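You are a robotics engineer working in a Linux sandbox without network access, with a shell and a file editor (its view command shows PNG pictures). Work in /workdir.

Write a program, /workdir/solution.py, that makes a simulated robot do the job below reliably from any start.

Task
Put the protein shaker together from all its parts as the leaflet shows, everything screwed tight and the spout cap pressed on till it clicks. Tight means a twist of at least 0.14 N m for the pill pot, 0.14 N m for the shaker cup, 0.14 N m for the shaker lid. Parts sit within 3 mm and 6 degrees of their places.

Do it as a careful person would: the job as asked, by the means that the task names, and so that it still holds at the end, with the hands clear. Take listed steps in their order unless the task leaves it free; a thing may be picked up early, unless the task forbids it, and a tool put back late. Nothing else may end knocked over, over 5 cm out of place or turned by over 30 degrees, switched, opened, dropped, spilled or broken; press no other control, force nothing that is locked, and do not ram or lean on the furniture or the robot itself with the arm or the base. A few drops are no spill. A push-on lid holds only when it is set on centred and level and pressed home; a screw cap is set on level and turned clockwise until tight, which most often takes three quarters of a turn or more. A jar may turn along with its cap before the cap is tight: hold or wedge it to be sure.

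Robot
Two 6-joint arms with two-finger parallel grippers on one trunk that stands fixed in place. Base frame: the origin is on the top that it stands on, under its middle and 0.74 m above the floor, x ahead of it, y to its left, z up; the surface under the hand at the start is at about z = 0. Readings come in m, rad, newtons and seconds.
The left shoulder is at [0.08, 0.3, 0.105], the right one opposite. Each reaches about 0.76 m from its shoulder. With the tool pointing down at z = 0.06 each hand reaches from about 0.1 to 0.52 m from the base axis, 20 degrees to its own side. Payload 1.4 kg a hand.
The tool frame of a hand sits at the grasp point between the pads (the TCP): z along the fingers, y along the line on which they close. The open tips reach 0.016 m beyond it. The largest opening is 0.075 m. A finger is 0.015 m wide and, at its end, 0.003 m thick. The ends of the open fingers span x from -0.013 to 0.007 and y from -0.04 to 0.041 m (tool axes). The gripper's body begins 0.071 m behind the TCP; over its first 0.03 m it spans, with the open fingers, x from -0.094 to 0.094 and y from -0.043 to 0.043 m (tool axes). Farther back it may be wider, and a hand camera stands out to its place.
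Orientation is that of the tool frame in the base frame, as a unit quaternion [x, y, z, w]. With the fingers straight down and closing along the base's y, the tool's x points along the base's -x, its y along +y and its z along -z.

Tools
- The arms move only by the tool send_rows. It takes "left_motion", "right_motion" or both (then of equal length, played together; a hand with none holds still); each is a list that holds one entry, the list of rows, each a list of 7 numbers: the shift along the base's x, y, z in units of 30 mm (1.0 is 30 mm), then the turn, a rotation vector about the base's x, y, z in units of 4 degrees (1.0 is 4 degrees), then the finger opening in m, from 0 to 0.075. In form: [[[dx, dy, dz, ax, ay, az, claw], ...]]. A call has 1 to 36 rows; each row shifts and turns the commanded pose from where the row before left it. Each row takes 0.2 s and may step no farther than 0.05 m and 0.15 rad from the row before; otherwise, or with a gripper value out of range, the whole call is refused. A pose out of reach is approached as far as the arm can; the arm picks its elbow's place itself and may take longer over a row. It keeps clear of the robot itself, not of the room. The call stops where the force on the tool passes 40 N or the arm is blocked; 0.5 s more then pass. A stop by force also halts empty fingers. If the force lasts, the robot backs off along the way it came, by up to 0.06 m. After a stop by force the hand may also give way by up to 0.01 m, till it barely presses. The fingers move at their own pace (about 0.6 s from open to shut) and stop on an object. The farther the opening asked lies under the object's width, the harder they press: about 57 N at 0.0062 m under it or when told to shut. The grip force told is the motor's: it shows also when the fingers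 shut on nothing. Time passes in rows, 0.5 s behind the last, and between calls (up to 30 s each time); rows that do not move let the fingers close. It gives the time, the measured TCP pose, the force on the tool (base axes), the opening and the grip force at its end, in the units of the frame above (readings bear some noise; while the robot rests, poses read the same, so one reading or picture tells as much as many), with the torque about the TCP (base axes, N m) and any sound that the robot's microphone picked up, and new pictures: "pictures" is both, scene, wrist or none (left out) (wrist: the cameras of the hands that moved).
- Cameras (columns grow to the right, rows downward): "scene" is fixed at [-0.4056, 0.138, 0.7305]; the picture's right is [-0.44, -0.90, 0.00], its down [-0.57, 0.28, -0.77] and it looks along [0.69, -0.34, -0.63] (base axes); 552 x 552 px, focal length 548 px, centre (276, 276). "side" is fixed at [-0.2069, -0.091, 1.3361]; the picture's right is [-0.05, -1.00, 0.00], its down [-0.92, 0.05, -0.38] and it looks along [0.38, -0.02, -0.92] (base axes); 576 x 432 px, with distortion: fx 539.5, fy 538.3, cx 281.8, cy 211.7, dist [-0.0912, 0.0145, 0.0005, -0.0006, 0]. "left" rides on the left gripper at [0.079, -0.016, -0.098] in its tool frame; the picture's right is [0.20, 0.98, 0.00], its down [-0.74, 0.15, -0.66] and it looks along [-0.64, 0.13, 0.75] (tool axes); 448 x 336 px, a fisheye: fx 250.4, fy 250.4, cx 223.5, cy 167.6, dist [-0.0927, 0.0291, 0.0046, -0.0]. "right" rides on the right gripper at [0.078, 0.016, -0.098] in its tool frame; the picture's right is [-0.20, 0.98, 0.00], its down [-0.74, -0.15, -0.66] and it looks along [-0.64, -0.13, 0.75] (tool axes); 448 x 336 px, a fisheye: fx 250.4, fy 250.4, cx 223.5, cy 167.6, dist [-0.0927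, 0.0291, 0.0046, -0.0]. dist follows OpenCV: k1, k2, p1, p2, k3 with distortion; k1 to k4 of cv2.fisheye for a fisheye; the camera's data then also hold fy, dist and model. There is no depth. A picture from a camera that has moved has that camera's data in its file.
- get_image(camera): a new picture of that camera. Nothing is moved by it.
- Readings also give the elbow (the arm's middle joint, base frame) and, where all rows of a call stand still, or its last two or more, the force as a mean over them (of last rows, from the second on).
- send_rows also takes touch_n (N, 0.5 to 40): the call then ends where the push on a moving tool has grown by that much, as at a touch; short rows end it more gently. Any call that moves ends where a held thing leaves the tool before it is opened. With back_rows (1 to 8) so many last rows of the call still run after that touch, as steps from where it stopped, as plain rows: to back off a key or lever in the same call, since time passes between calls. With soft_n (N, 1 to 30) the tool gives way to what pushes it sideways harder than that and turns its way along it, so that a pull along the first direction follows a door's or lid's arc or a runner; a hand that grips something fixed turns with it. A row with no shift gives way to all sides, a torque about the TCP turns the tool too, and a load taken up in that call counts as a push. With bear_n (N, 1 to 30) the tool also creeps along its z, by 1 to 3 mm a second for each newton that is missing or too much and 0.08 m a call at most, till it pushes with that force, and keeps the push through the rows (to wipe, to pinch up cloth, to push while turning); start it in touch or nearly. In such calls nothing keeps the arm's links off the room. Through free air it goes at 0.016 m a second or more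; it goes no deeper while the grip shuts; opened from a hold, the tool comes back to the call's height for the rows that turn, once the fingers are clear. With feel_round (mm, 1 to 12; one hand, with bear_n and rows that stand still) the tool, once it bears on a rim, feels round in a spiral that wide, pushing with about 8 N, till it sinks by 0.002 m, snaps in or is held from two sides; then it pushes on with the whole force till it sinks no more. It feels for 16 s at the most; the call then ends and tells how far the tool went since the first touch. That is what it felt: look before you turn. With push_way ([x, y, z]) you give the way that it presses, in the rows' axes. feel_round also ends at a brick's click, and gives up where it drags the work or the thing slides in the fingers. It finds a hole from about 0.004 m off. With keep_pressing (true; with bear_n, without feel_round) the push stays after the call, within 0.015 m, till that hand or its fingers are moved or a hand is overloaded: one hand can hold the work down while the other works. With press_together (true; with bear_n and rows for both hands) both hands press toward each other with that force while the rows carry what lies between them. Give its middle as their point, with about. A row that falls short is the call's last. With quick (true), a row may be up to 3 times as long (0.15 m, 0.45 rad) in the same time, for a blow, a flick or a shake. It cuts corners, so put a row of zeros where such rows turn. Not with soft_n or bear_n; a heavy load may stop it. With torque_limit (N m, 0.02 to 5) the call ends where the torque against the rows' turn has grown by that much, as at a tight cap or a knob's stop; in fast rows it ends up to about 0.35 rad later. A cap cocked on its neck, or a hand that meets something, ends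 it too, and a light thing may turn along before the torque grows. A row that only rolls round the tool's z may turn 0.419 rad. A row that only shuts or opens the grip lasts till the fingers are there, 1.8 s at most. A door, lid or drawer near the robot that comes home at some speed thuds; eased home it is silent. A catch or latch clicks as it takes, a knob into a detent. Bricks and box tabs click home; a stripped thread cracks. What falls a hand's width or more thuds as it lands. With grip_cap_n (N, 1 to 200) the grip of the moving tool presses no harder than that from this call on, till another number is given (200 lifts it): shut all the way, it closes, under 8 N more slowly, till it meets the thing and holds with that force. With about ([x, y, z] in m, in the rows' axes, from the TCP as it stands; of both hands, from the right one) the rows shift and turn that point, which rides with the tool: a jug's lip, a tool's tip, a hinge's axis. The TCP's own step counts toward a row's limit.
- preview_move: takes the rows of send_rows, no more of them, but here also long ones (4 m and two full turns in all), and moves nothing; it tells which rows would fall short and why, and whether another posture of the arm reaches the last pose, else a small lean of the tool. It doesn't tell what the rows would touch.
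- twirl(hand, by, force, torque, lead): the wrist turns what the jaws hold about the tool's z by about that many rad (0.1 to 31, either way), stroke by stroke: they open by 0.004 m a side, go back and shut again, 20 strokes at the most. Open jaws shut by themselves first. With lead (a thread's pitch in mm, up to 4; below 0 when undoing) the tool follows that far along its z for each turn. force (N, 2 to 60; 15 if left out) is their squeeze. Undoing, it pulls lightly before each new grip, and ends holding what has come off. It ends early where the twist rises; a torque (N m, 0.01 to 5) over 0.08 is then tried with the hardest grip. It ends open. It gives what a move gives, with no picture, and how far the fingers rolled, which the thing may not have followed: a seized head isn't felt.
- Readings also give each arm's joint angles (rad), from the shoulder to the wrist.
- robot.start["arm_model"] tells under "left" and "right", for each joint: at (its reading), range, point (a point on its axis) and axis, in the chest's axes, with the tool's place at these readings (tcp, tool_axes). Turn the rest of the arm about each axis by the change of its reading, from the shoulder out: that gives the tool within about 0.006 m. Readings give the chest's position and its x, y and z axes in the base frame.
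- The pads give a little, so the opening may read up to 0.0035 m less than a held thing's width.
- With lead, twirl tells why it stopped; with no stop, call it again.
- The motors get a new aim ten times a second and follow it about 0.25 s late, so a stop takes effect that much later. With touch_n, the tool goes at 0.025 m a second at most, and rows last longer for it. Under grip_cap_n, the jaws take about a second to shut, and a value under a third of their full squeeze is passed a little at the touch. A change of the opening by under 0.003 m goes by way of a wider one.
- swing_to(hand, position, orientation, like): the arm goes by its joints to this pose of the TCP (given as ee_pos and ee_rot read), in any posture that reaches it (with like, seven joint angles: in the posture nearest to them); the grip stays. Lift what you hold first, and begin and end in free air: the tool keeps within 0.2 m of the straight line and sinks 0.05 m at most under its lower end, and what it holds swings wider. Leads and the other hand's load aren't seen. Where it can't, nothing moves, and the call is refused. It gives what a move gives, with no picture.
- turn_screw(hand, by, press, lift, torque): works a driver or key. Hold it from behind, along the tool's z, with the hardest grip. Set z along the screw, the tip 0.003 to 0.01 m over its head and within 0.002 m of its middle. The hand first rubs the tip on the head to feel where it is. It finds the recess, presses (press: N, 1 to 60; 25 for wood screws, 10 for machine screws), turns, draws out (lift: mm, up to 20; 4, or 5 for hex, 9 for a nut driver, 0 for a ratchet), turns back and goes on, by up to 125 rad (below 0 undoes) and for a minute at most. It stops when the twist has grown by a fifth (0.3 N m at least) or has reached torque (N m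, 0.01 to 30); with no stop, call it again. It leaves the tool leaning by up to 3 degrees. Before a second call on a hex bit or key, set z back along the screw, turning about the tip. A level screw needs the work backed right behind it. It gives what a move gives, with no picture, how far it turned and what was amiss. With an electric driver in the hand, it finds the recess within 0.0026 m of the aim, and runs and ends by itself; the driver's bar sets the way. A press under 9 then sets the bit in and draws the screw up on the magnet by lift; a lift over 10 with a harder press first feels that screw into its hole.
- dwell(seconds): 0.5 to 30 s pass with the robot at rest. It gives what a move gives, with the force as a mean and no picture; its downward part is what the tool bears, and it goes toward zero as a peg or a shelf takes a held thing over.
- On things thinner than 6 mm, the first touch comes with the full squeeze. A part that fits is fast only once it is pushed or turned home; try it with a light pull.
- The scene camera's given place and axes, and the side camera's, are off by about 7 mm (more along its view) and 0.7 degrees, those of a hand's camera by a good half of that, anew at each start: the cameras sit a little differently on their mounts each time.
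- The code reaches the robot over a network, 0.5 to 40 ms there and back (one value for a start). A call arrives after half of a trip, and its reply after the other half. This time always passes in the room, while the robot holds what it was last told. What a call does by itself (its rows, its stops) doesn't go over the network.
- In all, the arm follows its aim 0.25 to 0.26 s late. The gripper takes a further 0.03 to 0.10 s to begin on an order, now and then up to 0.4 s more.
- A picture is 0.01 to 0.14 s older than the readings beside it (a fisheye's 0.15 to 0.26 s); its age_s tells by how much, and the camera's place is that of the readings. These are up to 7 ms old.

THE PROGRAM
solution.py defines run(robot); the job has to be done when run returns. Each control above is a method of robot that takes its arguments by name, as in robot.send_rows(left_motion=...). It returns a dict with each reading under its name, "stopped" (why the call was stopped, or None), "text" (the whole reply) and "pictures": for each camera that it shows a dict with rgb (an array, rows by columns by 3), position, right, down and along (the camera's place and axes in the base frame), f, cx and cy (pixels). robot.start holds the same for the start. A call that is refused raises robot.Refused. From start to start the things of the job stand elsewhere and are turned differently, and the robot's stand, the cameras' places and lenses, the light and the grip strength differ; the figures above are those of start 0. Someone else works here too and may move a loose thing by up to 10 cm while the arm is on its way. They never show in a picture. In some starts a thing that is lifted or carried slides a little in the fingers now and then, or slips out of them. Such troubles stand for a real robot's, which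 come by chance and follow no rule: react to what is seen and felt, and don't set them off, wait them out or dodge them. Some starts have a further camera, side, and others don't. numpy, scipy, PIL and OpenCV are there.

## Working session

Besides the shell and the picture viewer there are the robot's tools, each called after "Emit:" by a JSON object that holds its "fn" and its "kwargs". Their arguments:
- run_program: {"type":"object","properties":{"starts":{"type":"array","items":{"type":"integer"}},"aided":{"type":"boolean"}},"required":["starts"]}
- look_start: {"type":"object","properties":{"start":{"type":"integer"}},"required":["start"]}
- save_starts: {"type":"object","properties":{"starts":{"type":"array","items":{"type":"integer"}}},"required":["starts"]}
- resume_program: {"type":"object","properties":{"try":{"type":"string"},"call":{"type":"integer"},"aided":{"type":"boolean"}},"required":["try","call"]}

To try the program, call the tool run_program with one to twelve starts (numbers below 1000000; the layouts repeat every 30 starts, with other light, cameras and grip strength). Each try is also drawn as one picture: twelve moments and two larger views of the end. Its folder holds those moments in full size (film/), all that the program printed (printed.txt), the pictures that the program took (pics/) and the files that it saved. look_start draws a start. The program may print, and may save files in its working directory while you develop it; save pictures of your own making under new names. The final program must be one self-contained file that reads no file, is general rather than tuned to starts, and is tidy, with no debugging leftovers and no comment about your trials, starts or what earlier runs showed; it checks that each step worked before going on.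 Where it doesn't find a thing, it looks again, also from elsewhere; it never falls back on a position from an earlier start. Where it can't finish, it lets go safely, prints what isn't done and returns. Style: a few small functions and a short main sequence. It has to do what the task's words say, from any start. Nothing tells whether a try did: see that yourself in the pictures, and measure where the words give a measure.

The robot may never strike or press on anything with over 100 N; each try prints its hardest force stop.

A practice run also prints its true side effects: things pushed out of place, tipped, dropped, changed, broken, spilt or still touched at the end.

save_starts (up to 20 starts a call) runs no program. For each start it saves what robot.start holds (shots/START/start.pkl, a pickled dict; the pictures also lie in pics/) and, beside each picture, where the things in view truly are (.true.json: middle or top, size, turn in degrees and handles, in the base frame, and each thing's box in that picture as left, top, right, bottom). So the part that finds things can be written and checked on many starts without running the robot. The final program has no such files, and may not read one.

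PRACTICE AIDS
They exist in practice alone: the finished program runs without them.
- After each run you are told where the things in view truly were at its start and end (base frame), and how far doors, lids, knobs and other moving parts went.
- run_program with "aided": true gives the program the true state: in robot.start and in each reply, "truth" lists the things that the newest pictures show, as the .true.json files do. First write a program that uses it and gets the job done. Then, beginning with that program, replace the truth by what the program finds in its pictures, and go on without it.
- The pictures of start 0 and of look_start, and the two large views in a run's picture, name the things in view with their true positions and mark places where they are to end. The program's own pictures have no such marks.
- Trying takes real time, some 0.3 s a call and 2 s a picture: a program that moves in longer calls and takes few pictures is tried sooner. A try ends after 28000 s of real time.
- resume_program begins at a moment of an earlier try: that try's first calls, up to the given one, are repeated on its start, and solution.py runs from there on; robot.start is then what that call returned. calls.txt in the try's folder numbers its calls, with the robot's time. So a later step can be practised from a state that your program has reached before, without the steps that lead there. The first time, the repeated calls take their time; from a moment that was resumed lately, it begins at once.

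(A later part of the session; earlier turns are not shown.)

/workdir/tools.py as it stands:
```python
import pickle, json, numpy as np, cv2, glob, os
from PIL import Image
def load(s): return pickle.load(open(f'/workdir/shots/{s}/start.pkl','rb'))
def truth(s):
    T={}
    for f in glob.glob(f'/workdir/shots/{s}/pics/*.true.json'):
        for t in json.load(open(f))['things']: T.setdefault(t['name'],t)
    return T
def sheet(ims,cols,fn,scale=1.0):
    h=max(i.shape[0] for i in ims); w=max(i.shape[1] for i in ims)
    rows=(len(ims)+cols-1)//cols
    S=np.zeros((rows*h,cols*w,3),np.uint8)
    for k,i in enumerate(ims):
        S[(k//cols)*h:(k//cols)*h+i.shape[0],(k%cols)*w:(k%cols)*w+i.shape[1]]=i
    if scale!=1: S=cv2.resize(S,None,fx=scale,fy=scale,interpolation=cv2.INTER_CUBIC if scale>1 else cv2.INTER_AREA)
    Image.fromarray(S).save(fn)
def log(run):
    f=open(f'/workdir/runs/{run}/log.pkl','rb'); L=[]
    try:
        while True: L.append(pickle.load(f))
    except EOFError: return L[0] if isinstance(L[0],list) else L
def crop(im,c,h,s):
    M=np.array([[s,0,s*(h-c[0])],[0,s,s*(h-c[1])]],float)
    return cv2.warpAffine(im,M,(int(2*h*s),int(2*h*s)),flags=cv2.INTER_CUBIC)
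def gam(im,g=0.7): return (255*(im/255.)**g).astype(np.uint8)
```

```bash
cd /workdir && cat src/dev.py && cat tv.py t2.py tr.sh && for r in runs/038_*; do cp $r/state.pkl states/$(basename $r).pkl; done; ls runs/038_start46
```

```text
# ================================================================ practice only
import pickle, time as _time, traceback, builtins
np.set_printoptions(precision=1, suppress=True, linewidth=200)
LOG, LINES, TRUTH, LIMIT = [], [], {}, 2300
TN = {'scoop': 'powder scoop', 'divider': 'pill divider', 'cup': 'shaker cup', 'lid': 'shaker lid', 'shaker': 'powder pot'}
def note(*a):
    LINES.append(f'#{len(LOG)-1} ' + ' '.join(f'{x:.3f}' if isinstance(x, float) else str(x) for x in a))
    if globals().get('REPLAY'): builtins.print(LINES[-1])
def print(*a, **k):
    note('PRINT', *a)
    if not globals().get('REPLAY'): builtins.print(LINES[-1][:170])
class Spy:
    def __init__(s, robot):
        s.robot, s.start, s.Refused = robot, robot.start, robot.Refused
        s.keep('start', {}, robot.start)
    def keep(s, name, kw, r):
        LOG.append((name, kw, {'time': r.get('time', 0)}))
        if not globals().get('REPLAY'):
            with open('log.pkl', 'ab') as f: pickle.dump((name, kw, r), f)
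        if r.get('time', 0) > LIMIT: raise RuntimeError('practice time limit')
        for t in r.get('truth') or []: TRUTH[t['name']] = t
        x = [l for l in r['text'].split('\n') if not l.startswith(('left_', 'right_', 'chest', 'time', 'right joints', 'left joints', 'truth', 'taken'))]
        if any(x) and name != 'start': note('TEXT', ' / '.join(x)[:200])
        return r
    def __getattr__(s, name):
        return lambda **kw: s.keep(name, kw, getattr(s.robot, name)(**kw))
def true_pose(part):
    t = TRUTH[TN.get(part.name, part.name)]; yaw = np.radians(t['yaw'] + 90 * (part is DIVIDER))
    return shift(*t['centre'][:2], t['foot_top_z'][0]) @ turn(Z, yaw) @ shift(-{LOOP: 0.013, DIVIDER: 0.005}.get(part, 0))
_run = run
def run(robot):
    t = _time.process_time()
    try: _run(Spy(robot))
    except Exception: note(traceback.format_exc()); builtins.print('#', len(LOG), traceback.format_exc()[-330:])
    builtins.print('calls', len(LOG), 'cpu %.0f' % (_time.process_time() - t))
    if not globals().get('REPLAY'): open('trace.txt', 'w').write('\n'.join(LINES) + '\n')
def trace(tag, arm, part, off):
    r = arm.reply; d = difference(arm.aim, arm.reading); s = ''
    if TRUTH and r.get('truth') and TN.get(part.name, part.name) in [t['name'] for t in r['truth']]:
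        below = {SCOOP: POWDER_POT, PILL_POT: POWDER_POT, DIVIDER: PILL_POT, CUP: PILL_POT, CAP: LID}.get(part, CUP)
        a, b = (TRUTH[TN.get(p.name, p.name)] for p in (part, below))
        rel = true_pose(part)[:3, 3] if part is POWDER_POT else (true_pose(part) - true_pose(below))[:3, 3] - [0, 0, part.seat - below.seat]
        s = f"true {rel * 1e3} tilt {a['tilt']} {b['tilt']} yaw {a['yaw']} {b['yaw']}"
    note(arm.name[0], tag, off * 1e3, 'lag', d[:3] * 1e3, 'F', arm.read('force'), 'Tz', arm.read('ft_torque')[2], 'w', arm.read('width'), s)
def note_load(arm, seen, across, along, change, slid):
    if slid is None: note('LOAD NOT SEEN', 'score %.2f' % seen.score)
    elif slid: note('SLID', across * 1e3, along * 1e3, 'lean %.1f' % np.degrees(np.arccos(min(change[2, 2], 1))), 'score %.2f' % seen.score)
def note_eye(view, shaker, seen, off):
    note(f'      {view.arm.name[0]} eye s {shaker.score:.2f} {seen.score:.2f}', off * 1e3)
def note_claim(part, weight, place): pass
_carry_out = carry_out
def carry_out(bench, step, part):
    note('==', step.__name__, part.name if part else '', 't', int(LOG[-1][2].get('time', 0)))
    return _carry_out(bench, step, part)
def note_rests(part, poses, evidence):
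    n = len(part.rests); e = np.reshape([evidence(T) for T in poses], (-1, n)); t = TRUTH.get(TN.get(part.name, part.name), {})
    note('rests', part.name, np.degrees(np.arccos(np.clip([T[Z, Z] for T in part.rests], -1, 1))).round(), e.max(0), 'true tilt', t.get('tilt'))
SCORES = {}
def note_score(part, score, colour): SCORES[part] = (score, colour)
def note_look(arm, part, left): note('look', arm.name, part.name, None if left is None else left * 1e3, 'score %.2f colour %.2f' % SCORES.get(part, (-1, -1)))
def note_route(f, way):
    if way is None or f.at_ends[1].min() < -0.005: note('ROUTE', f.arm.name, f.margin, f.level, 'ends', f.at_ends.min(1) * 1e3, f.at_ends.argmin(1), 'none' if way is None else len(way))
def keep_state(b, name):
    S = b.surroundings; r = {k: v for a in b.arms for k, v in a.reply.items() if k.startswith(a.name)}
    pickle.dump(dict(state=b.state, doubt=b.doubt, standing={p.name: T for p, T in b.standing.items()}, leaflet=S.leaflet, bare=np.packbits(S.bare),
                     table=np.packbits(S.table), mounts=[a.mount for a in b.arms], rests=[a.rest for a in b.arms], reply=r, truth=dict(TRUTH)), open(name, 'wb'))
_survey = survey
def survey(bench, _):
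    _survey(bench, _)
    if not globals().get('REPLAY'): keep_state(bench, 'state.pkl')
STEPS[0] = (survey, None)
# python3 tv.py RUN a b name.. : truth of things whenever it changes
from tools import *
import sys
L=log(sys.argv[1]); last={}
for k in range(int(sys.argv[2]),min(int(sys.argv[3])+1,len(L))):
    for t in L[k][2].get('truth') or []:
        if any(n in t['name'] for n in sys.argv[4:]):
            v=([round(x*1e3) for x in t['centre']],t['tilt'],t['yaw'])
            if last.get(t['name'])!=v: print(k,t['name'],*v)
            last[t['name']]=v
from tools import *
import glob,sys
np.set_printoptions(precision=0,suppress=True)
for d in sorted(sum([glob.glob(f'runs/{p}*') for p in sys.argv[1:]],[])):
    try: L=log(d[5:])
    except Exception: continue
    tr=open(d+'/trace.txt').read().split('\n')
    ks=[int(l.split()[0][1:]) for l in tr if 'lowered' in l]
    steps=[(int(l.split()[0][1:]),l.split('==')[1].split(' t ')[0]) for l in tr if '==' in l]
    if not ks: continue
    k=ks[0]
    def T(i):
        if not L[i][2].get('pictures'): return None
        t={t['name']:t for t in L[i][2].get('truth') or []}
        return (np.array(t['powder pot']['centre'][:2])*1e3,np.array(t['powder scoop']['centre'][:2])*1e3,t['powder scoop']['yaw']) if 'powder pot' in t and 'powder scoop' in t else None
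    b=next(T(i) for i in range(k,0,-1) if T(i)); y=np.radians(b[2]); R=np.array([[np.cos(y),np.sin(y)],[-np.sin(y),np.cos(y)]])
    out=[f'before {R@(b[1]-b[0])}']
    a=next((T(i) for i in range(k+1,len(L)) if T(i)),None)
    if a: out.append(f'after {R@(a[1]-a[0])} moved {R@(a[0]-b[0])} |')
    for (s0,_),(s1,name) in zip(steps,steps[1:]+[(len(L),'')]):
        if s0>k:
            v=[T(i) for i in range(s0,s1) if T(i)]
            if v: out.append('%.1f'%np.mean([np.hypot(*(x[1]-x[0])) for x in v]))
    print(d[5:],*out)
#!/bin/bash
# ./tr.sh RUN from-regex [n]
grep -v ' eye s' runs/$1/trace.txt | sed 's/ lag \[[^]]*\]//; s/sd \[[^]]*\] //; s/the commanded pose is now the measured one//; s/  */ /g' | cut -c1-170 | sed -n "/$2/,\$p" | head -${3:-40}
calls.txt
film
film.png
log.pkl
pics
printed.txt
solution.py
state.pkl
trace.txt
```

```bash
cd /workdir && cat src/7_task.py
```

```text
# ---------------------------------------------------------------- choosing how to do a step

Pick = namedtuple('Pick', 'room arm grip tilt side')
Twist = namedtuple('Twist', 'room holder hold tilt stroke')
SQUEEZE, ENOUGH, AMPLE = -0.008, 0.003, 0.02
HOVER = 0.02

# For each screwed part: where one hand may hold the shaker (height in mm, tilt), the other's grip on the part, and its tilts.
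HOLDS = {PILL_POT: ([(22, -40)], Grip(37.3, 49), (62, 70, -45, -55)),
         CUP: ([(54, -57)], Grip(132, 58), (30, 45, 60)),
         LID: ([(95, 75), (112, 85), (100, -65)], LID.grip, (35, 47, 60))}


def rise(part):
    """How far above its grip the open hand is clear of a part."""
    return max(part.height - part.grip.z + 0.025, 0.045)


def bearing_of(arm, pose):
    return np.arctan2(*(pose - arm.base)[[Y, X], 3])


def wrapped(angle):
    return np.angle(np.exp(1j * angle))


def roomiest(arm, poses, rooms):
    """Which of some poses of the hand has room and points the most nearly away from the shoulder."""
    return np.argmax(np.minimum(rooms, AMPLE) - 0.003 * np.abs(wrapped(heading(poses) - bearing_of(arm, poses[0]))))


def room_from_above(bench, arm, poses, grip, skip, height):
    """The room that the hand has at poses of a grip, and on its way down to them."""
    q = arm.solve(np.stack([poses, shift(z=height) @ poses]))
    return bench.room(arm, q, grip.gape, skip, other=bench.other(arm).rest).min(0)


def best_pick(bench, arm, part, grip, tilt):
    poses = bench.pose(part) @ grip.poses(tilt)
    rooms = room_from_above(bench, arm, poses, grip, [part] + [bench.shaker] * bench.perched(part), rise(part))
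    k = roomiest(arm, poses, np.where(np.abs(poses[:, Z, Y]) < 0.1, rooms, -1))
    return Pick(rooms[k], arm, grip, tilt, grip.sides[k])


def seat_of(bench, part):
    return bench.pose(bench.shaker)[:3, 3] + [0, 0, part.seat]


def clearance(bench, part):
    """How far over its seat a part is carried."""
    return bench.shaker.height + HOVER - part.seat


def seat_rooms(bench, arm, part, hand):
    """Poses of a hand, given in a part's frame, as it holds the part on the shaker, and the room at each."""
    poses = shift(*seat_of(bench, part)) @ turn(Z, ROUND) @ hand
    return poses, room_from_above(bench, arm, poses, part.grip, [part, bench.shaker], clearance(bench, part))


def drawn_back(pose):
    return pose @ shift(z=-0.06)


def best_twist(bench, part):
    """How one hand had best hold the shaker while the other screws a part on: the longer the stroke the better."""
    def rooms_at(arm, poses, gape, other):
        return bench.room(arm, arm.solve(np.stack([poses, drawn_back(poses)])), gape, [part, bench.shaker], other=other).min(0)

    (ways, grip, tilts), foot = HOLDS[part], shift(*seat_of(bench, POWDER_POT))
    holds = np.concatenate([Grip(z, 58).poses(tilt * DEG) @ shift(z=-0.004) for z, tilt in ways])
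    options = [(-1, Twist(-1, None, None, 0, None))]
    for holder, turner in (bench.arms, bench.arms[::-1]):
        holding = rooms_at(holder, foot @ holds, OPEN, turner.rest)
        for k in np.flatnonzero(holding > min(holding.max(), ENOUGH) - 0.001) if holding.max() > -1 else ():
            sides = heading(holds[k]) + np.arange(0, 360, 10) * DEG
            grips = shift(*seat_of(bench, part)) @ np.stack([grip.poses(tilt * DEG, sides) for tilt in tilts])
            rooms = np.minimum(rooms_at(turner, grips, grip.width + 0.012, holder.solve(foot @ holds[k])), holding[k])
            for steps in range(1, 12):
                rooms = np.minimum(rooms, np.roll(rooms, 1, 1))
                i, j = np.unravel_index(rooms.argmax(), rooms.shape)
                twist = Twist(rooms[i, j], holder, holds[k], tilts[i] * DEG, sides[j] - np.array([0, steps * 10 * DEG]))
                options += [(min(twist.room, 0.012) + 0.003 * np.log(steps), twist)] * (steps > 3)
    return max(options, key=lambda option: option[0])[1]


def plan(bench, part):
    """The pick that leaves the most room for bringing a part to the shaker, and the room there is at the shaker."""
    picks, at_shaker = [Pick(-1, None, None, 0, 0)], -1
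    twisting = best_twist(bench, part).room if part in HOLDS else 1
    for arm in bench.arms:
        for tilt in part.tilts:
            seating = seat_rooms(bench, arm, part, part.grip.poses(tilt, 0))[1].max()
            if seating > -1:
                pick = best_pick(bench, arm, part, part.grip, tilt)
                picks.append(pick._replace(room=min(seating, pick.room, AMPLE) - 0.004 * abs(tilt - part.tilts[0])))
                at_shaker = max(at_shaker, seating)
    best = max(picks, key=lambda pick: pick.room)
    return best._replace(room=min(best.room, twisting)), min(at_shaker, twisting)


@contextmanager
def supposing(bench):
    """Whatever is noted in this block is forgotten at its end."""
    kept = bench.shaker, bench.done, bench.standing, bench.state.copy(), bench.doubt.copy()
    bench.standing = dict(bench.standing)
    try:
        yield
    finally:
        bench.shaker, bench.done, bench.standing, bench.state[:], bench.doubt = kept


def site_worth(bench):
    """How well the steps that are left could be done with the shaker where it is."""
    worth = 0.0
    with supposing(bench):
        for part in PARTS[bench.done:]:
            best, at_shaker = plan(bench, part)
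            if at_shaker < -0.03:
                return -1
            worth += 3 * min(at_shaker, 0.012) + 0.5 * max(best.room, -0.01) - 0.02 * (best.room < ENOUGH)
            bench.build(bench.done + 1)
    return worth


def free_spots(bench, part, rest):
    """Places on the bare table with room for a part and the fingers round it."""
    spots = grid(np.arange(0.12, 0.5, 0.035), np.arange(-0.42, 0.43, 0.035), [0.0])
    posts = np.vstack([bench.posts(other) for other in bench.standing if other is not part] + [[0, 0, 0.05, 0]])
    clear = np.minimum(bench.surroundings.distance(spots + [0, 0, 0.02]), (cdist(spots[:, :2], posts[:, :2]) - posts[:, 2]).min(1))
    return spots[clear > norm(apply(rest, part.corners)[:, :2], axis=1).max() + 0.025]


def best_spot(bench, arm, part, hand, worth, lean=0.0):
    """The worth of the best place for a part that an arm holds, its hand given in the part's frame, and the part's pose there.

    A lean is about the line on which the fingers close, and such that they point down more."""
    rest = part.resting(min(turn(Y, np.array([-lean, lean])) @ turn(Z, -heading(hand)), key=lambda T: (T @ hand)[Z, Z]))
    places = shift(*free_spots(bench, part, rest).T)[:, None] @ turn(Z, ROUND) @ rest
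    options, turns = [(-1, None)], np.array([0] if part.round and lean < 90 * DEG else [0, -6, 6, 12])
    for poses, rooms in zip(places, room_from_above(bench, arm, places @ hand, part.waist, [part], rise(part))):
        for k in (roomiest(arm, poses @ hand, rooms) + turns) % len(ROUND):
            if rooms[k] > ENOUGH:
                with supposing(bench):
                    bench.note(part, poses[k], 0.01)
                    options.append((worth(bench) + 0.1 * min(rooms[k] - AMPLE, 0), poses[k]))
    return max(options, key=lambda option: option[0])


def landing(bench, arm, part, hand, lean):
    """Where to set a part down with a lean: handy to the shaker, or if it is laid down, to be gripped from its top."""
    def worth(b):
        if lean < 90 * DEG:
            return -0.02 * abs(norm((b.pose(part) - b.pose(b.shaker))[:2, 3]) - 0.16)
        return min(max(best_pick(b, arm, part, part.waist, tilt * DEG).room for tilt in (-55, 48)), AMPLE)

    return best_spot(bench, arm, part, hand, worth, lean)[1]


# ---------------------------------------------------------------- looking closely

def sight_load(bench, arm, trust=0.0):
    """Measures how the load sits in the hand, and gives the picture. Its distance counts in full only if it has slid."""
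    view, part = arm.view(), arm.load
    pose = arm.pose @ arm.held
    seen = fit(view, part.shape, pose, 0.006, bench.hiding([]), lean=0.03)
    if seen.score < 0.4:
        sunk = [fit(view, part.shape, shift(z=-drop) @ pose, 0.008, bench.hiding([]), lean=0.08)
                for drop in np.arange(0.004, part.height - part.grip.z + 0.012, 0.008)]
        seen = max([seen] + sunk, key=lambda other: other.score - 0.08 * (other is not seen))
    if seen.score < 0.22:
        note_load(arm, seen, None, None, None, None)
        return view
    point, change = np.array([0, 0, seen.height]), inv(pose) @ seen.pose
    moved = apply(seen.pose, point) - apply(pose, point)
    along = seen.ray * (moved @ seen.ray) / (seen.ray @ seen.ray)
    slid = norm(moved - along) > 0.0025 or change[Z, Z] < np.cos(4 * DEG)
    pose = seen.pose if slid else shift(*(moved - (1 - trust) * along)) @ pose @ turn(Z, heading(change))
    note_load(arm, seen, moved - along, along, change, slid)
    arm.held = inv(arm.pose) @ pose
    return view


def look_at(bench, arm, part):
    """The pose of a part as an arm has to aim at it, by a close look. Unless it is seen or held, it is lost."""
    bench.doubt[bench.slot(part), bench.slot(part)] += 0.002**2
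    left = bench.measure(arm.view(), near=0.25, strict=0.2).get(part, np.zeros(3) if bench.other(arm).opening == 0 else None)
    note_look(arm, part, left)
    if left is None:
        bench.lose(part)
        raise Trouble(f'the {part.name} is not where it was')
    return shift(*left) @ bench.pose(part)


def point_seen(seen, height):
    """A point on the axis of a thing that was seen, and how unsure it is."""
    lever = height - seen.height
    J = np.c_[np.eye(3), [0, -lever, 0], [lever, 0, 0]]
    doubt = J @ seen.doubt @ J.T + np.outer(seen.ray, seen.ray) * 0.03**2 + np.eye(3) * (0.002 * norm(seen.ray))**2
    return apply(seen.pose, np.array([0, 0, height])), doubt


def off_seat(bench, part, pose, seat, views):
    """How far a part is off its seat, and how unsure that is, from the pictures that show it and the shaker.

    The pose and the seat are first guesses."""
    guess, others, below = pose[:3, 3] - seat, bench.hiding([bench.shaker, part]), bench.shaker.shape
    level, weight, total = part.seat + guess[Z], np.eye(3) / 0.03**2, np.zeros(3)
    both = Shape(np.vstack([below.tubes, part.shape.tubes[part.shape.tubes[:, 4] == 0] + [0, 0, level, level, 0]]))
    for view in views:
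        where = fit(view, both, bench.pose(bench.shaker), 0.01, others, lean=0.02).pose
        there = frame(apply(where, np.array([0, 0, level])), pose[:3, :3])
        shaker = fit(view, below, where, 0.004, others + [(part.shape, there)], lean=0.015, firm=part is CUP)
        seen = fit(view, part.shape, there, 0.005, others + [(below, shaker.pose)], lean=0.02, firm=part is CUP)
        if min(shaker.score, seen.score) > 0.2:
            (axis, doubt), (foot, more) = point_seen(shaker, level), point_seen(seen, 0)
            weight, total = weight + inv(doubt + more), total + inv(doubt + more) @ (foot - axis - guess * [1, 1, 0])
            note_eye(view, shaker, seen, foot - axis + [0, 0, guess[Z]])
    if not total.any():
        raise Trouble(f'the {part.name} is not seen at the shaker')
    return guess + inv(weight) @ total, inv(weight)


def watch(bench, eye, part, point, unsure, tilts=(15, 30, 42, 55)):
    """Puts a hand where its camera sees a point of a part across a direction, and tells whether it could.

    It looks from a new side if it can, and keeps clear of the other hand, also once that has lowered its load."""
    arm = bench.other(eye)
    side, tilt, far = grid(ROUND, np.array(tilts) * DEG, [0.19, 0.23, 0.28, 0.35, 0.45]).T
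    cameras = turn(Z, side) @ turn(Y, np.pi - tilt) @ frame(np.zeros(3), eye.mount[:3, :3]) @ shift(z=-far)
    q, rays = eye.solve(shift(*point) @ cameras @ inv(eye.mount)), cameras[:, :3, Z]
    lowest = arm.solve(shift(z=-clearance(bench, arm.load or bench.shaker) * bool(arm.load)) @ arm.pose)
    room = np.minimum(*(bench.room(eye, q, floor=bench.floor - 0.01, other=other)
                        for other in (arm.q, np.where(np.isnan(lowest), arm.q, lowest))))
    centres, radii = arm.balls(arm.q, arm.read('width'), [arm.load])
    centres = centres - point - [0, 0, HOVER - 0.003]
    along = np.clip(rays @ centres.T, -far[:, None], 0)
    clear = (norm(centres - along[..., None] * rays[:, None], axis=-1) - radii).min(1)
    for shape, pose in bench.hiding([part]):
        clear[shape.hides(apply(inv(pose), point - far[:, None] * rays), apply(inv(pose), point), -0.015)] = -1
    worth = norm(np.cross(rays, unsure / norm(unsure)), axis=1) / far * ramp(clear, -0.015, 0.015) + 0.1
    worth *= ramp(room, 0.008, 0.025) * np.exp(-0.2 * norm(np.nan_to_num(q - eye.q) * LEVERS, axis=1))
    for ray in eye.rays:
        worth *= 0.5 + 0.5 * ramp(norm(rays - ray, axis=1), 0, 0.5)
    eye.opening = OPEN
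    for k in np.argsort(-worth)[:np.count_nonzero(worth)][:12:4]:
        note('watch', np.degrees([side[k], tilt[k]]), far[k], 'worth %.1f room %.3f clear %.3f' % (worth[k], room[k], clear[k]))
        with suppress(NoWay):
            move(bench, eye, q[k])
            eye.rays.append(rays[k])
            return True
    return False


def inspect(bench, part, point):
    """Pictures of a point of a part from close by and from three sides."""
    views = []
    for eye in sorted(bench.arms, key=lambda arm: norm(point - arm.base[:3, 3])):
        rays = [point - eye.base[:3, 3]]
        while len(views) < 3 and watch(bench, eye, part, point, np.sum(rays, 0), (-25, -10, 5, 20, 35, 50)):
            views.append(eye.view())
            rays = [point - view.eye for view in views]
        park(bench, eye)
    if not views:
        raise Trouble(f'the {part.name} cannot be looked at closely')
    return views


def recognise(bench, part):
    """Looks closely at a part that may have fallen, and notes it as resting in the way that explains the pictures best."""
    def evidence(pose):
        return sum(max(explained(view, part.shape, fit(view, part.shape, pose, 0.008, others, 0.03).pose, others), 0)
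                   for view in views)

    middle, others = apply(bench.pose(part), part.middle), bench.hiding([part])
    views = inspect(bench, part, middle)
    poses = [likeness(view, part, shift(*middle[:2]) @ rest, 0.025, others)[1] for view in views for rest in part.rests]
    note_rests(part, poses, evidence)
    bench.note(part, max(poses, key=evidence), 0.01)
    if not any([part in bench.measure(view) for view in views]):
        bench.lose(part)
        raise Trouble(f'the {part.name} is not where it seemed to be')


def sits_right(bench, part, pose, views):
    """Whether pictures show a part, which is at about a pose, level and in line on its seat or thread; and its pose."""
    seat = seat_of(bench, part)
    off, doubt = off_seat(bench, part, pose, seat, views)
    trace(f'seated sd {np.sqrt(np.diag(doubt)) * 1e3}', bench.arms[0], part, off)
    miss = np.r_[off[:2], max(off[Z] - THREAD * (part in HOLDS), 0)]
    leeway = np.diag([0.003, 0.003, 0.004 + 0.1 * (bench.shaker.height - part.seat)])**2
< truncated lines 292-395 >
...    return room(bench)

    def away(other):
        return lambda b: min(room(b), 0.012) + 0.02 * min(norm((b.pose(other) - b.pose(b.shaker))[:2, 3]), 0.25)

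    now, loose = room(bench), part in bench.standing
    rooms = {other: room_without(other) for other in bench.standing if other not in (part, bench.shaker)}
    in_way = [other for other in sorted(rooms, key=rooms.get, reverse=True) if rooms[other] > now]
    clearing, least_room = [other for other in in_way if rooms[other] > ENOUGH], np.clip(now + 0.002, SQUEEZE, 0)
    for other in clearing + [part] * loose + in_way[len(clearing):]:
        if relocate(bench, other, away(other), 0.006 if other is part else 0.002, least_room):
            return True
    return (loose and now < -ENOUGH and not bench.perched(part)
            and relocate(bench, bench.shaker, lambda b: site_worth(b) if room(b) > 0 else -1, 0.002, least_room))


def with_room(bench, part, planner, enough):
    """A planner's choice for a part's step, after things have been moved if it has not enough room."""
    for _ in range(5):
        choice = planner(bench)
        if choice.room >= enough or not make_room(bench, part, lambda b: planner(b).room):
            break
    if choice.room < SQUEEZE:
        bench.lose(part)
        raise Trouble(f'there is no room to work on the {part.name}')
    return choice


def fetch(bench, part):
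    """Picks a part up with an arm that can bring it to the shaker, and gives the arm."""
    for _ in range(4):
        choice = with_room(bench, part, lambda b: plan(b, part)[0], ENOUGH)
        if pick(bench, part, choice):
            return choice.arm
    raise Trouble(f'the {part.name} cannot be fetched')


def turn_up(bench, part):
    """Grips a fallen part from as near its top as can be, and sets it down as upright as can be."""
    tilts = np.arange(30, 181, 6)[:, None] * [DEG, -DEG]
    choices = [best_pick(bench, arm, part, part.waist, tilt) for tilt in tilts.ravel() for arm in bench.arms]
    least = min(max(choice.room for choice in choices), 2 * ENOUGH) - 1e-6
    choices = [choice for choice in choices if choice.room > max(least, SQUEEZE)][:5]
    for lean in (*part.leans, 90 * DEG):
        for choice in choices:
            place = landing(bench, choice.arm, part, part.waist.poses(choice.tilt, choice.side), lean)
            if place is not None:
                note('turn up', part.name, choice.arm.name, 'tilt %.0f lean %.0f room %.0f' % (choice.tilt / DEG, lean / DEG, choice.room * 1e3))
                if pick(bench, part, choice):
                    set_down(bench, choice.arm, place)
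                return
    raise Trouble(f'the fallen {part.name} cannot be gripped')


def stand_up(bench, part):
    for _ in range(6):
        recognise(bench, part)
        if bench.pose(part)[Z, Z] > 0.9:
            return
        turn_up(bench, part)
    bench.lose(part)
    raise Trouble(f'the {part.name} cannot be stood up')


def find_again(bench, parts):
    """Finds parts on the table, and stands those up that have fallen over."""
    search(bench, parts, 2, fallen=True)
    for part in parts:
        if part is bench.lifted or bench.pose(part)[Z, Z] < 0.9:
            stand_up(bench, part)


def take_hold(bench, arm, hand, grip, force):
    """Grips the shaker from the side, going by a close look at it. The hand is given against the shaker's foot."""
    arm.opening = grip.gape
    travel(bench, arm, drawn_back(shift(*seat_of(bench, POWDER_POT)) @ hand))
    pose = shift(*look_at(bench, arm, bench.shaker)[:3, 3]) @ hand
    arm.glide(drawn_back(pose), rest=0)
    arm.home_in(pose)
    arm.grip(0, 6)
    close_on(arm, bench.shaker, grip, force, 0.012)
    trace('hold', arm, POWDER_POT, np.zeros(3))


def back_off(arm):
    arm.grip(arm.read('width') + 0.018)
    arm.glide(drawn_back(arm.target), pace=0.4)


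# ---------------------------------------------------------------- the steps

PITCH, THREAD = 0.003, 0.0045
HOLDING, TIGHT = 25, 0.3

# How far over its seat the lowering of a part ends: on its thread, on the spout, or just short of the floor.
SET_AT = {SCOOP: 0.001, PILL_POT: THREAD, CUP: THREAD, LID: THREAD, CAP: 0.002}


def measure_seat(bench, arm, seat):
    """How far the load is off its seat, and how unsure that is, by the cameras of both hands."""
    views = sight_load(bench, arm), bench.other(arm).view()
    arm.blot(views[1])
    off, doubt = off_seat(bench, arm.load, arm.pose @ arm.held, seat, views)
    trace(f'sd {np.sqrt(np.diag(doubt)) * 1e3}', arm, arm.load, off)
    return off, doubt


def line_up(bench, arm, side, rim):
    """Brings the load in line with the shaker and just over its rim. Gives the seat as that arm has to aim at it."""
    seat, doubt = seat_of(bench, arm.load), np.eye(3) * 0.003**2
    for height in (0.016, 0.008, 0.003, 0.003, 0.003, 0.003):
        arm.home_in(carry(arm, seat + [0, 0, rim + height], side))
        off, noise = measure_seat(bench, arm, seat)
        gain = doubt @ inv(doubt + noise)
        step = gain @ ((arm.pose @ arm.held)[:3, 3] - off - seat)
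        seat, doubt = seat + step, doubt - gain @ doubt + np.eye(3) * 0.0004**2
        if norm(doubt[:2, :2], 2) > 0.0012**2 and height > 0.005:
            watch(bench, bench.other(arm), bench.shaker, seat + [0, 0, rim], np.linalg.eigh(doubt)[1][:, -1])
        elif height < 0.005 and norm(step[:2]) < 0.0005:
            break
    return seat


def dip(bench, arm, side, seat, level):
    """Lowers the load till it is seen at a level under the rim. Gives the seat as seen then, or None if the load catches."""
    for _ in range(3):
        arm.home_in(carry(arm, seat + [0, 0, level], side), (1, 1, 0), pace=0.1)
        seen, pose = measure_seat(bench, arm, seat)[0][Z], arm.pose @ arm.held
        if pose[Z, Z] > np.cos(4 * DEG) and seen < level + 0.0025:
            return seat
        if pose[Z, Z] < np.cos(4 * DEG) or pose[Z, 3] - seat[Z] > level + 0.003:
            break
        seat = np.r_[seat[:2], pose[Z, 3] - seen]
    return None


def lower(bench, arm, side, height):
    """Lines the load up and lowers it to a height over its seat; again if it is seen to catch on the rim."""
    rim = bench.shaker.height - arm.load.seat
    mouth = seat_of(bench, arm.load) + [0, 0, rim]
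    for _ in range(3):
        watch(bench, bench.other(arm), bench.shaker, mouth, mouth - (arm.pose @ arm.mount)[:3, 3])
        seat = line_up(bench, arm, side, rim)
        arm.home_in(carry(arm, seat + [0, 0, rim + 0.001], side), (1, 1, 0), pace=0.1)
        seat = dip(bench, arm, side, seat, max(rim - 0.005, height))
        if seat is not None:
            arm.home_in(carry(arm, seat + [0, 0, height], side), (1, 1, 0), pace=0.1)
            trace('lowered', arm, arm.load, np.array([0, 0, height]))
            return seat
        arm.glide(shift(z=HOVER) @ arm.target, pace=0.3)
    raise Trouble(f'the {arm.load.name} does not go on')


def press_home(arm, pose):
    """Bears down harder and harder till the load is heard to snap on."""
    for push in (6, 11, 16, 21, 27, 34):
        arm.glide(pose, pace=0.15, push=push)
        trace(f'push {push}', arm, arm.load, np.zeros(3))
        if arm.snapped:
            break
    arm.glide(pose, pace=0.15)


def bring(bench, part):
    """Fetches a part and lays it in or on the shaker; presses it home if it is the cap. Makes sure that it sits right."""
    arm = fetch(bench, part)
    poses, rooms = seat_rooms(bench, arm, part, inv(arm.held))
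    side = heading(poses[roomiest(arm, poses, rooms)])
    over = carry(arm, seat_of(bench, part) + [0, 0, clearance(bench, part)], side)
    with suppress(NoWay):
        travel(bench, arm, shift(z=part.height - part.grip.z) @ over)
        sight_load(bench, arm)
    travel(bench, arm, carry(arm, seat_of(bench, part) + [0, 0, clearance(bench, part)], side))
    arm.snapped = False
    seat = lower(bench, arm, side, SET_AT.get(part, 0))
    if part is CAP:
        press_home(arm, carry(arm, seat, side))
    pose = shift(*seat_of(bench, part) + [0, 0, THREAD * (part in HOLDS)]) @ turn(Z, heading(arm.pose @ arm.held))
    let_go(arm, clearance(bench, part), {SCOOP: 0.005, DIVIDER: 0.008, GRID: 0.008}.get(part, 0.014))
    if part is CAP and not arm.snapped:
        raise Trouble('the cap does not click')
    if not sits_right(bench, part, pose, [eye.view() for eye in bench.arms])[0]:
        raise Trouble(f'the {part.name} does not seem to sit right')


def put_on(bench, part):
    """Adds a part to the shaker. One that is not noted as standing anywhere has been found on its seat already."""
    if part in bench.standing:
        bring(bench, part)
    bench.build(bench.done + 1, THREAD * (part in HOLDS))
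    bench.turned = 0.0


def stroke(arm, grip, seat, twist, turned):
    """Turns the load of a hand clockwise and down its thread till the twist rises, and tells how far it went."""
    first, last = twist.stroke
    sides = np.linspace(first, last, 30)
    path = shift(z=on_thread(turned + first - sides)) @ seat @ grip.poses(twist.tilt, sides)
    arm.glide(path[0], push=3, rest=0)
    try:
        arm.follow(angles(path, arm.base), push=3, pace=0.5, torque_limit=TIGHT)
    except Trouble as stop:
        if 'torque' not in str(stop):
            raise
    arm.glide(arm.target, rest=0)
    return wrapped(first - heading(arm.pose))


def on_thread(turned):
    """How far over its seat a screwed part is after so much turning."""
    return np.maximum(THREAD - PITCH * turned / (2 * np.pi), 0)


def wind(bench, arm, part, twist):
    """Turns a part stroke by stroke till, twice running, the twist rises as soon as a stroke begins."""
    grip, first, stalls = HOLDS[part][1], twist.stroke[0], 0
    seat = shift(*(arm.target @ inv(grip.poses(twist.tilt, first)))[:3, 3] - [0, 0, on_thread(bench.turned)])
    while bench.turned < 1000 * DEG:
        gone = stroke(arm, grip, seat, twist, bench.turned)
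        trace(f'stroke {np.degrees(gone):.0f} of {np.degrees(bench.turned):.0f}', arm, part, np.zeros(3))
        bench.turned, stalls = bench.turned + gone, (stalls + 1) * (gone < 20 * DEG)
        if stalls == (2 if bench.turned > 400 * DEG else 4):
            return
        arm.grip(arm.read('width') + 0.013)
        back = shift(z=on_thread(bench.turned)) @ seat @ grip.poses(twist.tilt, np.linspace(first - gone, first, 30))
        arm.follow(angles(back, arm.base))
        arm.trim((0, 0, 0.8))
        close_on(arm, part, grip, wider=0.012)
    raise Trouble(f'the {part.name} does not get tight')


def tighten(bench, part):
    """Screws a part that is set on its thread tight, while the other hand holds the shaker."""
    twist, grip = with_room(bench, part, lambda b: best_twist(b, part), 0), HOLDS[part][1]
    holder, turner = twist.holder, bench.other(twist.holder)
    note('twist', holder.name, twist.room * 1e3, np.degrees([heading(twist.hold), twist.tilt, *twist.stroke]))
    park(bench, turner)
    take_hold(bench, holder, twist.hold, POWDER_POT.grip, HOLDING)
    take_hold(bench, turner, shift(z=part.seat + on_thread(bench.turned)) @ grip.poses(twist.tilt, twist.stroke[0]), grip, 200)
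    wind(bench, turner, part, twist)
    for arm in (turner, holder):
        back_off(arm)
    if bench.turned < 400 * DEG:
        with supposing(bench):
            bench.build(bench.done - 1)
            right, pose = sits_right(bench, part, shift(*seat_of(bench, part)), [eye.view() for eye in bench.arms])
        if not right or pose[Z, 3] > part.seat + 0.003:
            raise Trouble(f'the {part.name} jams before it is down')
    bench.build(bench.done)


def choose_site(bench, _):
    """Moves the powder pot, while it is empty, if there is a much better place for putting the shaker together."""
    for _ in range(3):
        needed = site_worth(bench) < 0
        if needed:
            with_room(bench, bench.shaker, lambda b: any_picks(b, b.shaker)[0], -ENOUGH)
        if not relocate(bench, bench.shaker, site_worth, 0.015, SQUEEZE * needed):
            return


STEPS = [(survey, None), (choose_site, None), (put_on, SCOOP), (put_on, PILL_POT), (tighten, PILL_POT), (put_on, DIVIDER),
         (put_on, CUP), (tighten, CUP), (put_on, LOOP), (put_on, GRID), (put_on, LID), (tighten, LID), (put_on, CAP)]


def withdraw(bench, arm):
    """Takes a hand clear of whatever it is at: straight up if it carries something, else straight back."""
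    steps = np.arange(0, 0.09, 0.01)
    poses = shift(z=steps) @ arm.pose if arm.load else arm.pose @ shift(z=-steps)
    rooms = bench.room(arm, arm.solve(poses), arm.read('width'), floor=bench.floor)
    arm.glide(poses[np.argmax(np.minimum(rooms, 0.012))], pace=0.3)


def put_away(bench, arm):
    """Sets the load down on a free place."""
    with suppress(Trouble):
        withdraw(bench, arm)
    park(bench, bench.other(arm))
    sight_load(bench, arm)
    for lean in (*arm.load.leans, 90 * DEG):
        place = landing(bench, arm, arm.load, inv(arm.held), lean)
        if place is not None:
            return set_down(bench, arm, place)
    raise Trouble(f'there is no place to put the {arm.load.name} down')


def free_hand(bench, arm):
    """Puts down what a hand still carries, or draws it back from what it is at."""
    if arm.load:
        with suppress(Trouble):
            arm.grip(0)
        arm.load = arm.load if arm.read('width') > 0.0015 else None
    if arm.load:
        return put_away(bench, arm)
    with suppress(Trouble):
        if arm.opening == 0:
            arm.grip(arm.read('width') + 0.018)
        withdraw(bench, arm)


def recover(bench):
    """Frees the hands, and finds the shaker again and whatever is lost or has fallen over."""
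    for arm in sorted(bench.arms, key=lambda arm: -arm.pose[Z, 3]):
        free_hand(bench, arm)
    find_again(bench, [bench.shaker])
    lost = bench.lost + [part for part in bench.standing if bench.pose(part)[Z, Z] < 0.9 and not bench.perched(part)]
    if lost and lost[0] is PARTS[bench.done] is bench.lifted and look_on_shaker(bench, lost[0]):
        del lost[0]
    if lost:
        find_again(bench, lost)


def carry_out(bench, step, part):
    """Does a step, with some fresh attempts if it goes wrong. Tells whether it is done."""
    for arm in bench.arms:
        arm.rays.clear()
    for attempt in range(6):
        try:
            if attempt:
                recover(bench)
            step(bench, part)
            return True
        except Trouble as trouble:
            print(f'Trouble: {trouble}.')
    return False


def run(robot):
    bench, steps = Bench(robot), list(STEPS)
    while steps and carry_out(bench, *steps[0]):
        del steps[0]
    for arm in bench.arms:
        with suppress(Trouble):
            free_hand(bench, arm)
            park(bench, arm)
    left = [f"{step.__name__.replace('_', ' ')} the {part.name}" for step, part in steps if part]
    print('Not done: ' + ', '.join(left) + '.' if left else 'The shaker is put together.')
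```

```bash
cd /workdir && for s in 46 52 59; do echo "== $s"; python3 tv.py 038_start$s 0 2000 scoop divider | awk '{a[$2$3]=a[$2$3]"\n"$0} END{for(k in a){n=split(a[k],l,"\n"); print l[n-1]; print l[n]}}'; done; ./tr.sh 038_start46 '==' 60
```

```text
== 46
541 powder scoop [341, -198, 26] 1 -170.0
545 powder scoop [342, -197, 26] 0 -169.0
544 pill divider [341, -202, 66] 1 -153.0
545 pill divider [341, -202, 65] 0 -152.0
== 52
293 powder scoop [301, -33, 26] 0 15.0
295 powder scoop [301, -33, 26] 0 14.0
822 pill divider [306, -27, 65] 1 -25.0
826 pill divider [307, -28, 65] 0 -25.0
== 59
356 powder scoop [152, -77, 26] 0 95.0
442 powder scoop [152, -78, 26] 0 95.0
390 pill divider [145, -77, 65] 0 105.0
442 pill divider [145, -78, 65] 0 105.0
#0 == survey t 0
#33 == choose_site t 93
#33 relocate shaker left -0.985 0.345
#36 look left shaker None score 0.38 colour 0.94
#36 PRINT Trouble: the shaker is not where it was.
#53 relocate shaker left -0.985 0.348
#56 look left shaker None score 0.38 colour 0.95
#56 PRINT Trouble: the shaker is not where it was.
#72 relocate shaker left -0.985 0.356
#76 look left shaker None score 0.40 colour 0.95
#76 PRINT Trouble: the shaker is not where it was.
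#93 relocate shaker left -0.985 0.356
#97 look left shaker [0.8 0.5 1.3] score 0.39 colour 0.94
#109 relocate shaker right 0.373 0.358
#109 relocate shaker left 0.373 0.358
#109 == put_on scoop t 412
#112 look right scoop [-0.1 -0.1 -0.1] score 0.41 colour 1.00
#121 watch [-75. 30.] 0.280 worth 1.7 room 0.020 clear 0.036
#130 r [-0.1 -0.1 62.2] F [ 2.7 1.7 -0.4] Tz -0.020 w 0.0108 true [ 1. 0. 61.] tilt 0 0 yaw -166.0 12.0
#135 r [-0.3 -0.1 54.8] F [-2.8 -0.3 -0.9] Tz 0.000 w 0.0108 true [ 1. 0. 52.] tilt 0 0 yaw -166.0 12.0
#143 r [ 0.9 0.2 47.5] F [-1.8 -1.2 -0.7] Tz 0.010 w 0.0108 true [ 2. 1. 46.] tilt 0 0 yaw -166.0 12.0
#149 r [-0.2 -0.1 41.7] F [-3.7 -1.2 0. ] Tz 0.010 w 0.0108 true [ 1. 0. 39.] tilt 0 0 yaw -166.0 12.0
#155 r lowered [0. 0. 1.] F [3.5 0.8 4.8] Tz 0.010 w 0.0108 true [2. 0. 0.] tilt 1 0 yaw -166.0 11.0
#159 PRINT Trouble: the scoop is not seen at the shaker.
#175 watch [-75. -25.] 0.230 worth 3.4 room 0.025 clear 0.393
#177 watch [45. 20.] 0.230 worth 3.3 room 0.031 clear 0.508
#179 watch [90. 35.] 0.230 worth 3.4 room 0.027 clear 0.508
#183 on shaker [28.3 17.2 0.3] [-1.1 2.1 5.8] lean 2
#183 on shaker [10.4 0.2 0. ] [ 4.2 12.3 45.2] lean 5
#183 l seated [ 0.3 -0.6 2.1] F [1.5 1.7 1.7] Tz -0.010 w 0.0745 true [2. 0. 0.] tilt 0 0 yaw -166.0 11.0
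#183 == put_on pill pot t 589
#185 look right pill pot [0. 0.1 0.1] score 0.44 colour 0.97
#198 watch [-105. 42.] 0.280 worth 1.6 room 0.018 clear 0.016
#207 r [-0.4 0.1 24.1] F [2. 1. 0.2] Tz -0.010 w 0.0569 true [-1. 1. 24.] tilt 0 0 yaw 34.0 11.0
#214 r [-0.6 0.2 17.3] F [ 2.6 -0.7 -0.1] Tz 0.030 w 0.0569 true [-1. 1. 17.] tilt 1 0 yaw 34.0 11.0
#222 r [ 0.1 -0.3 10.5] F [3.2 1.4 0.3] Tz 0.020 w 0.0569 true [ 0. 0. 11.] tilt 0 0 yaw 34.0 11.0
#233 r [ 0.1 -0.4 4.5] F [0.9 0. 4.2] Tz -0.010 w 0.0569 true [-1. 0. 4.] tilt 1 1 yaw 33.0 11.0
#234 r lowered [0. 0. 4.5] F [0.9 0.2 3.7] Tz -0.010 w 0.0569 true [-1. -1. 4.] tilt 1 1 yaw 33.0 11.0
#238 l seated [-1. -0.4 3.7] F [-1.5 0.2 0.9] Tz 0.020 w 0.0745 true [0. 0. 5.] tilt 0 0 yaw 33.0 11.0
#238 == tighten pill pot t 656
#238 twist right 12.260 [ -90. 70. -40. -100.]
#241 look right shaker [-0.2 0.2 0.1] score 0.62 colour 0.92
#250 r hold [0. 0. 0.] F [ 0.6 0.8 -0.3] Tz 0.010 w 0.0563 true [ 337. -201. 0.] tilt 0 0 yaw 11.0 103.0
#252 look left shaker [0.2 0.1 2.5] score 0.31 colour 0.61
#261 l hold [0. 0. 0.] F [0.6 0.1 0.3] Tz 0.030 w 0.0489 true [ 337. -201. 0.] tilt 0 0 yaw 11.0 103.0
#264 l stroke 60 of 0 [0. 0. 0.] F [-3.7 4.9 -0.7] Tz 0.070 w 0.0489 true [0. 0. 4.] tilt 0 0 yaw -26.0 11.0
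#270 l stroke 60 of 60 [0. 0. 0.] F [-2.3 3.6 0.4] Tz 0.000 w 0.0486 true [0. 0. 4.] tilt 0 0 yaw -86.0 11.0
#276 l stroke 60 of 120 [0. 0. 0.] F [-3.7 2.6 -0.8] Tz 0.050 w 0.0492 true [ 0. -1. 3.] tilt 1 0 yaw -146.0 11.0
#282 l stroke 60 of 180 [0. 0. 0.] F [-0.8 1.8 0.4] Tz -0.070 w 0.0488 true [ 0. -1. 3.] tilt 1 1 yaw 155.0 11.0
#288 l stroke 60 of 241 [0. 0. 0.] F [-4.7 4.9 0.3] Tz 0.060 w 0.0488 true [0. 0. 2.] tilt 0 0 yaw 96.0 11.0
#294 l stroke 60 of 301 [0. 0. 0.] F [-3.5 4.1 0.3] Tz 0.090 w 0.0492 true [ 0. -1. 2.] tilt 1 0 yaw 37.0 11.0
#300 l stroke 60 of 361 [0. 0. 0.] F [-2.2 0.5 1. ] Tz 0.080 w 0.0484 true [0. 0. 1.] tilt 0 0 yaw -23.0 11.0
#306 l stroke 60 of 421 [0. 0. 0.] F [-0.1 -1.4 2.1] Tz 0.060 w 0.049 true [0. 0. 1.] tilt 0 0 yaw -79.0 11.0
#312 l stroke 60 of 481 [0. 0. 0.] F [-5.2 4.6 0. ] Tz 0.160 w 0.0488 true [ 1. -1. 0.] tilt 1 1 yaw -137.0 11.0
#317 TEXT stopped in row 5 (left hand): the torque grew by the amount asked; 
#318 l stroke 12 of 541 [0. 0. 0.] F [0.3 1.1 0.3] Tz -0.040 w 0.0489 true [1. 0. 0.] tilt 1 1 yaw -148.0 10.0
#323 TEXT stopped in row 3 (left hand): the torque grew by the amount asked; 
#324 l stroke 1 of 552 [0. 0. 0.] F [-1.9 5.6 -0.3] Tz -0.100 w 0.049 true [1. 1. 0.] tilt 2 2 yaw -148.0 9.0
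#328 == put_on divider t 808
#331 look right divider [-0.3 -0.2 -0.1] score 0.58 colour 0.71
```

```bash
cd /workdir && sed -n 288,398p src/7_task.py
```

```text
    off, doubt = off_seat(bench, part, pose, seat, views)
    trace(f'seated sd {np.sqrt(np.diag(doubt)) * 1e3}', bench.arms[0], part, off)
    miss = np.r_[off[:2], max(off[Z] - THREAD * (part in HOLDS), 0)]
    leeway = np.diag([0.003, 0.003, 0.004 + 0.1 * (bench.shaker.height - part.seat)])**2
    right = miss @ inv(9 * doubt + leeway) @ miss < 1.5 and pose[Z, Z] > np.cos(10 * DEG)
    return right, frame(seat + off, pose[:3, :3])


def look_on_shaker(bench, part):
    """Tells whether a lost part is on the shaker. Unless it is home there, it is noted so as to be picked up again."""
    rim = bench.shaker.height - part.seat
    views = inspect(bench, bench.shaker, seat_of(bench, part) + [0, 0, rim])
    for view in views:
        bench.measure(view)
    others, levels = bench.hiding([]), []
    for z in (0, rim):
        fits = [fit_part(view, part, shift(*seat_of(bench, part) + [0, 0, z]), 0.012, others, 0.12) for view in views]
        likes = [seen.score * tint(view, part, seen.pose, others)**2 for view, seen in zip(views, fits)]
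        levels.append((np.mean(likes), fits[np.argmax(likes)].pose))
        note('on shaker', 100 * np.array(likes), (levels[-1][1][:3, 3] - seat_of(bench, part)) * 1e3, 'lean %.0f' % np.degrees(np.arccos(min(levels[-1][1][Z, Z], 1))))
    like, pose = max(levels, key=lambda level: level[0])
    if like < 0.06:
        return False
    right, pose = sits_right(bench, part, pose, views)
    if not right or part is CAP and not any(arm.snapped for arm in bench.arms):
        bench.note(part, pose, 0.004)
    return True


# ---------------------------------------------------------------- handling

def close_on(arm, part, grip, force=200, wider=0.0025):
    arm.grip(0, force)
    if not max(grip.width - 0.005, 0.0015) < arm.read('width') < grip.width + wider:
        raise Trouble(f'the fingers missed the {part.name}')


def pick(bench, part, choice):
    """Brings the open hand over a part and looks. Lifts the part if it is as it was thought to be, and tells whether."""
    arm, grip, height = choice.arm, choice.grip, rise(part)
    before = bench.pose(part) @ grip.poses(choice.tilt, choice.side)
    park(bench, bench.other(arm))
    arm.opening = grip.gape - 0.011 * (bench.perched(part) and grip.width < 0.02)
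    travel(bench, arm, shift(z=height) @ before)
    pose = look_at(bench, arm, part)
    hand = min(pose @ grip.poses(choice.tilt), key=lambda T: norm(difference(before, T)[3:]))
    if norm(difference(before, hand) / np.repeat([0.012, 10 * DEG], 3), np.inf) > 1:
        note('elsewhere', part.name)
        return False
    arm.glide(shift(z=height - 0.012) @ hand, rest=0)
    arm.home_in(hand, pace=0.4)
    bench.lose(part)
    close_on(arm, part, grip)
    bench.lifted, arm.load, arm.held, arm.span = part, part, inv(arm.pose) @ pose, arm.read('width')
    arm.glide(shift(z=height) @ hand, pace=0.4)
    sight_load(bench, arm, trust=0.3)
    return True


def let_go(arm, height, gap=0.014):
    arm.load = None
    arm.grip(arm.read('width') + gap)
    arm.glide(shift(z=height) @ arm.target, pace=0.4)


def set_down(bench, arm, place):
    """Sets the load down in a pose on the table."""
    part = arm.load
    travel(bench, arm, shift(z=rise(part)) @ place @ inv(arm.held))
    sight_load(bench, arm)
    arm.glide(shift(z=0.007) @ place @ inv(arm.held), pace=0.4, rest=0)
    arm.glide(shift(z=-0.001) @ place @ inv(arm.held), pace=0.1)
    pose = arm.pose @ arm.held
    bench.note(part, shift(*pose[:2, 3]) @ turn(Z, heading(pose)) if pose[Z, Z] > 0.5 else place, 0.003)
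    let_go(arm, rise(part))


def any_picks(bench, part):
    """Each arm's handiest pick of a part that is just to be moved, the better one first."""
    def merit(choice):
        return min(choice.room, 0.012) - 0.005 * abs(choice.tilt) - 0.004 * (choice.tilt < 0) - 0.004 * (choice.grip in part.spares)

    grips, tilts = dict.fromkeys([part.grip, part.waist, *part.spares]), np.array([0, 15, 30, 45, 55, 75, -15, -30]) * DEG
    choices = [max((best_pick(bench, arm, part, grip, tilt) for grip in grips for tilt in tilts), key=merit) for arm in bench.arms]
    return sorted(choices, key=lambda c: (-min(c.room, ENOUGH), norm((bench.pose(part) - c.arm.base)[:2, 3])))


def relocate(bench, part, worth, gain, least_room=0.0):
    """Moves a part, with whichever arm can, to the spot that is worth the most. Tells whether there is a better one."""
    least = worth(bench) + gain
    for choice in any_picks(bench, part):
        if choice.room > least_room:
            value, place = best_spot(bench, choice.arm, part, choice.grip.poses(choice.tilt, choice.side), worth)
            note('relocate', part.name, choice.arm.name, least, value)
            if value > least:
                if pick(bench, part, choice):
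                    set_down(bench, choice.arm, place)
                    bench.measure(choice.arm.view(), near=0.25)
                return True
    return False


def make_room(bench, part, room):
    """Moves what leaves more room for a part's step: a thing in the way, else the part, else the shaker. Tells if it could."""
    def room_without(other):
        with supposing(bench):
            del bench.standing[other]
            return room(bench)

    def away(other):
        return lambda b: min(room(b), 0.012) + 0.02 * min(norm((b.pose(other) - b.pose(b.shaker))[:2, 3]), 0.25)
```

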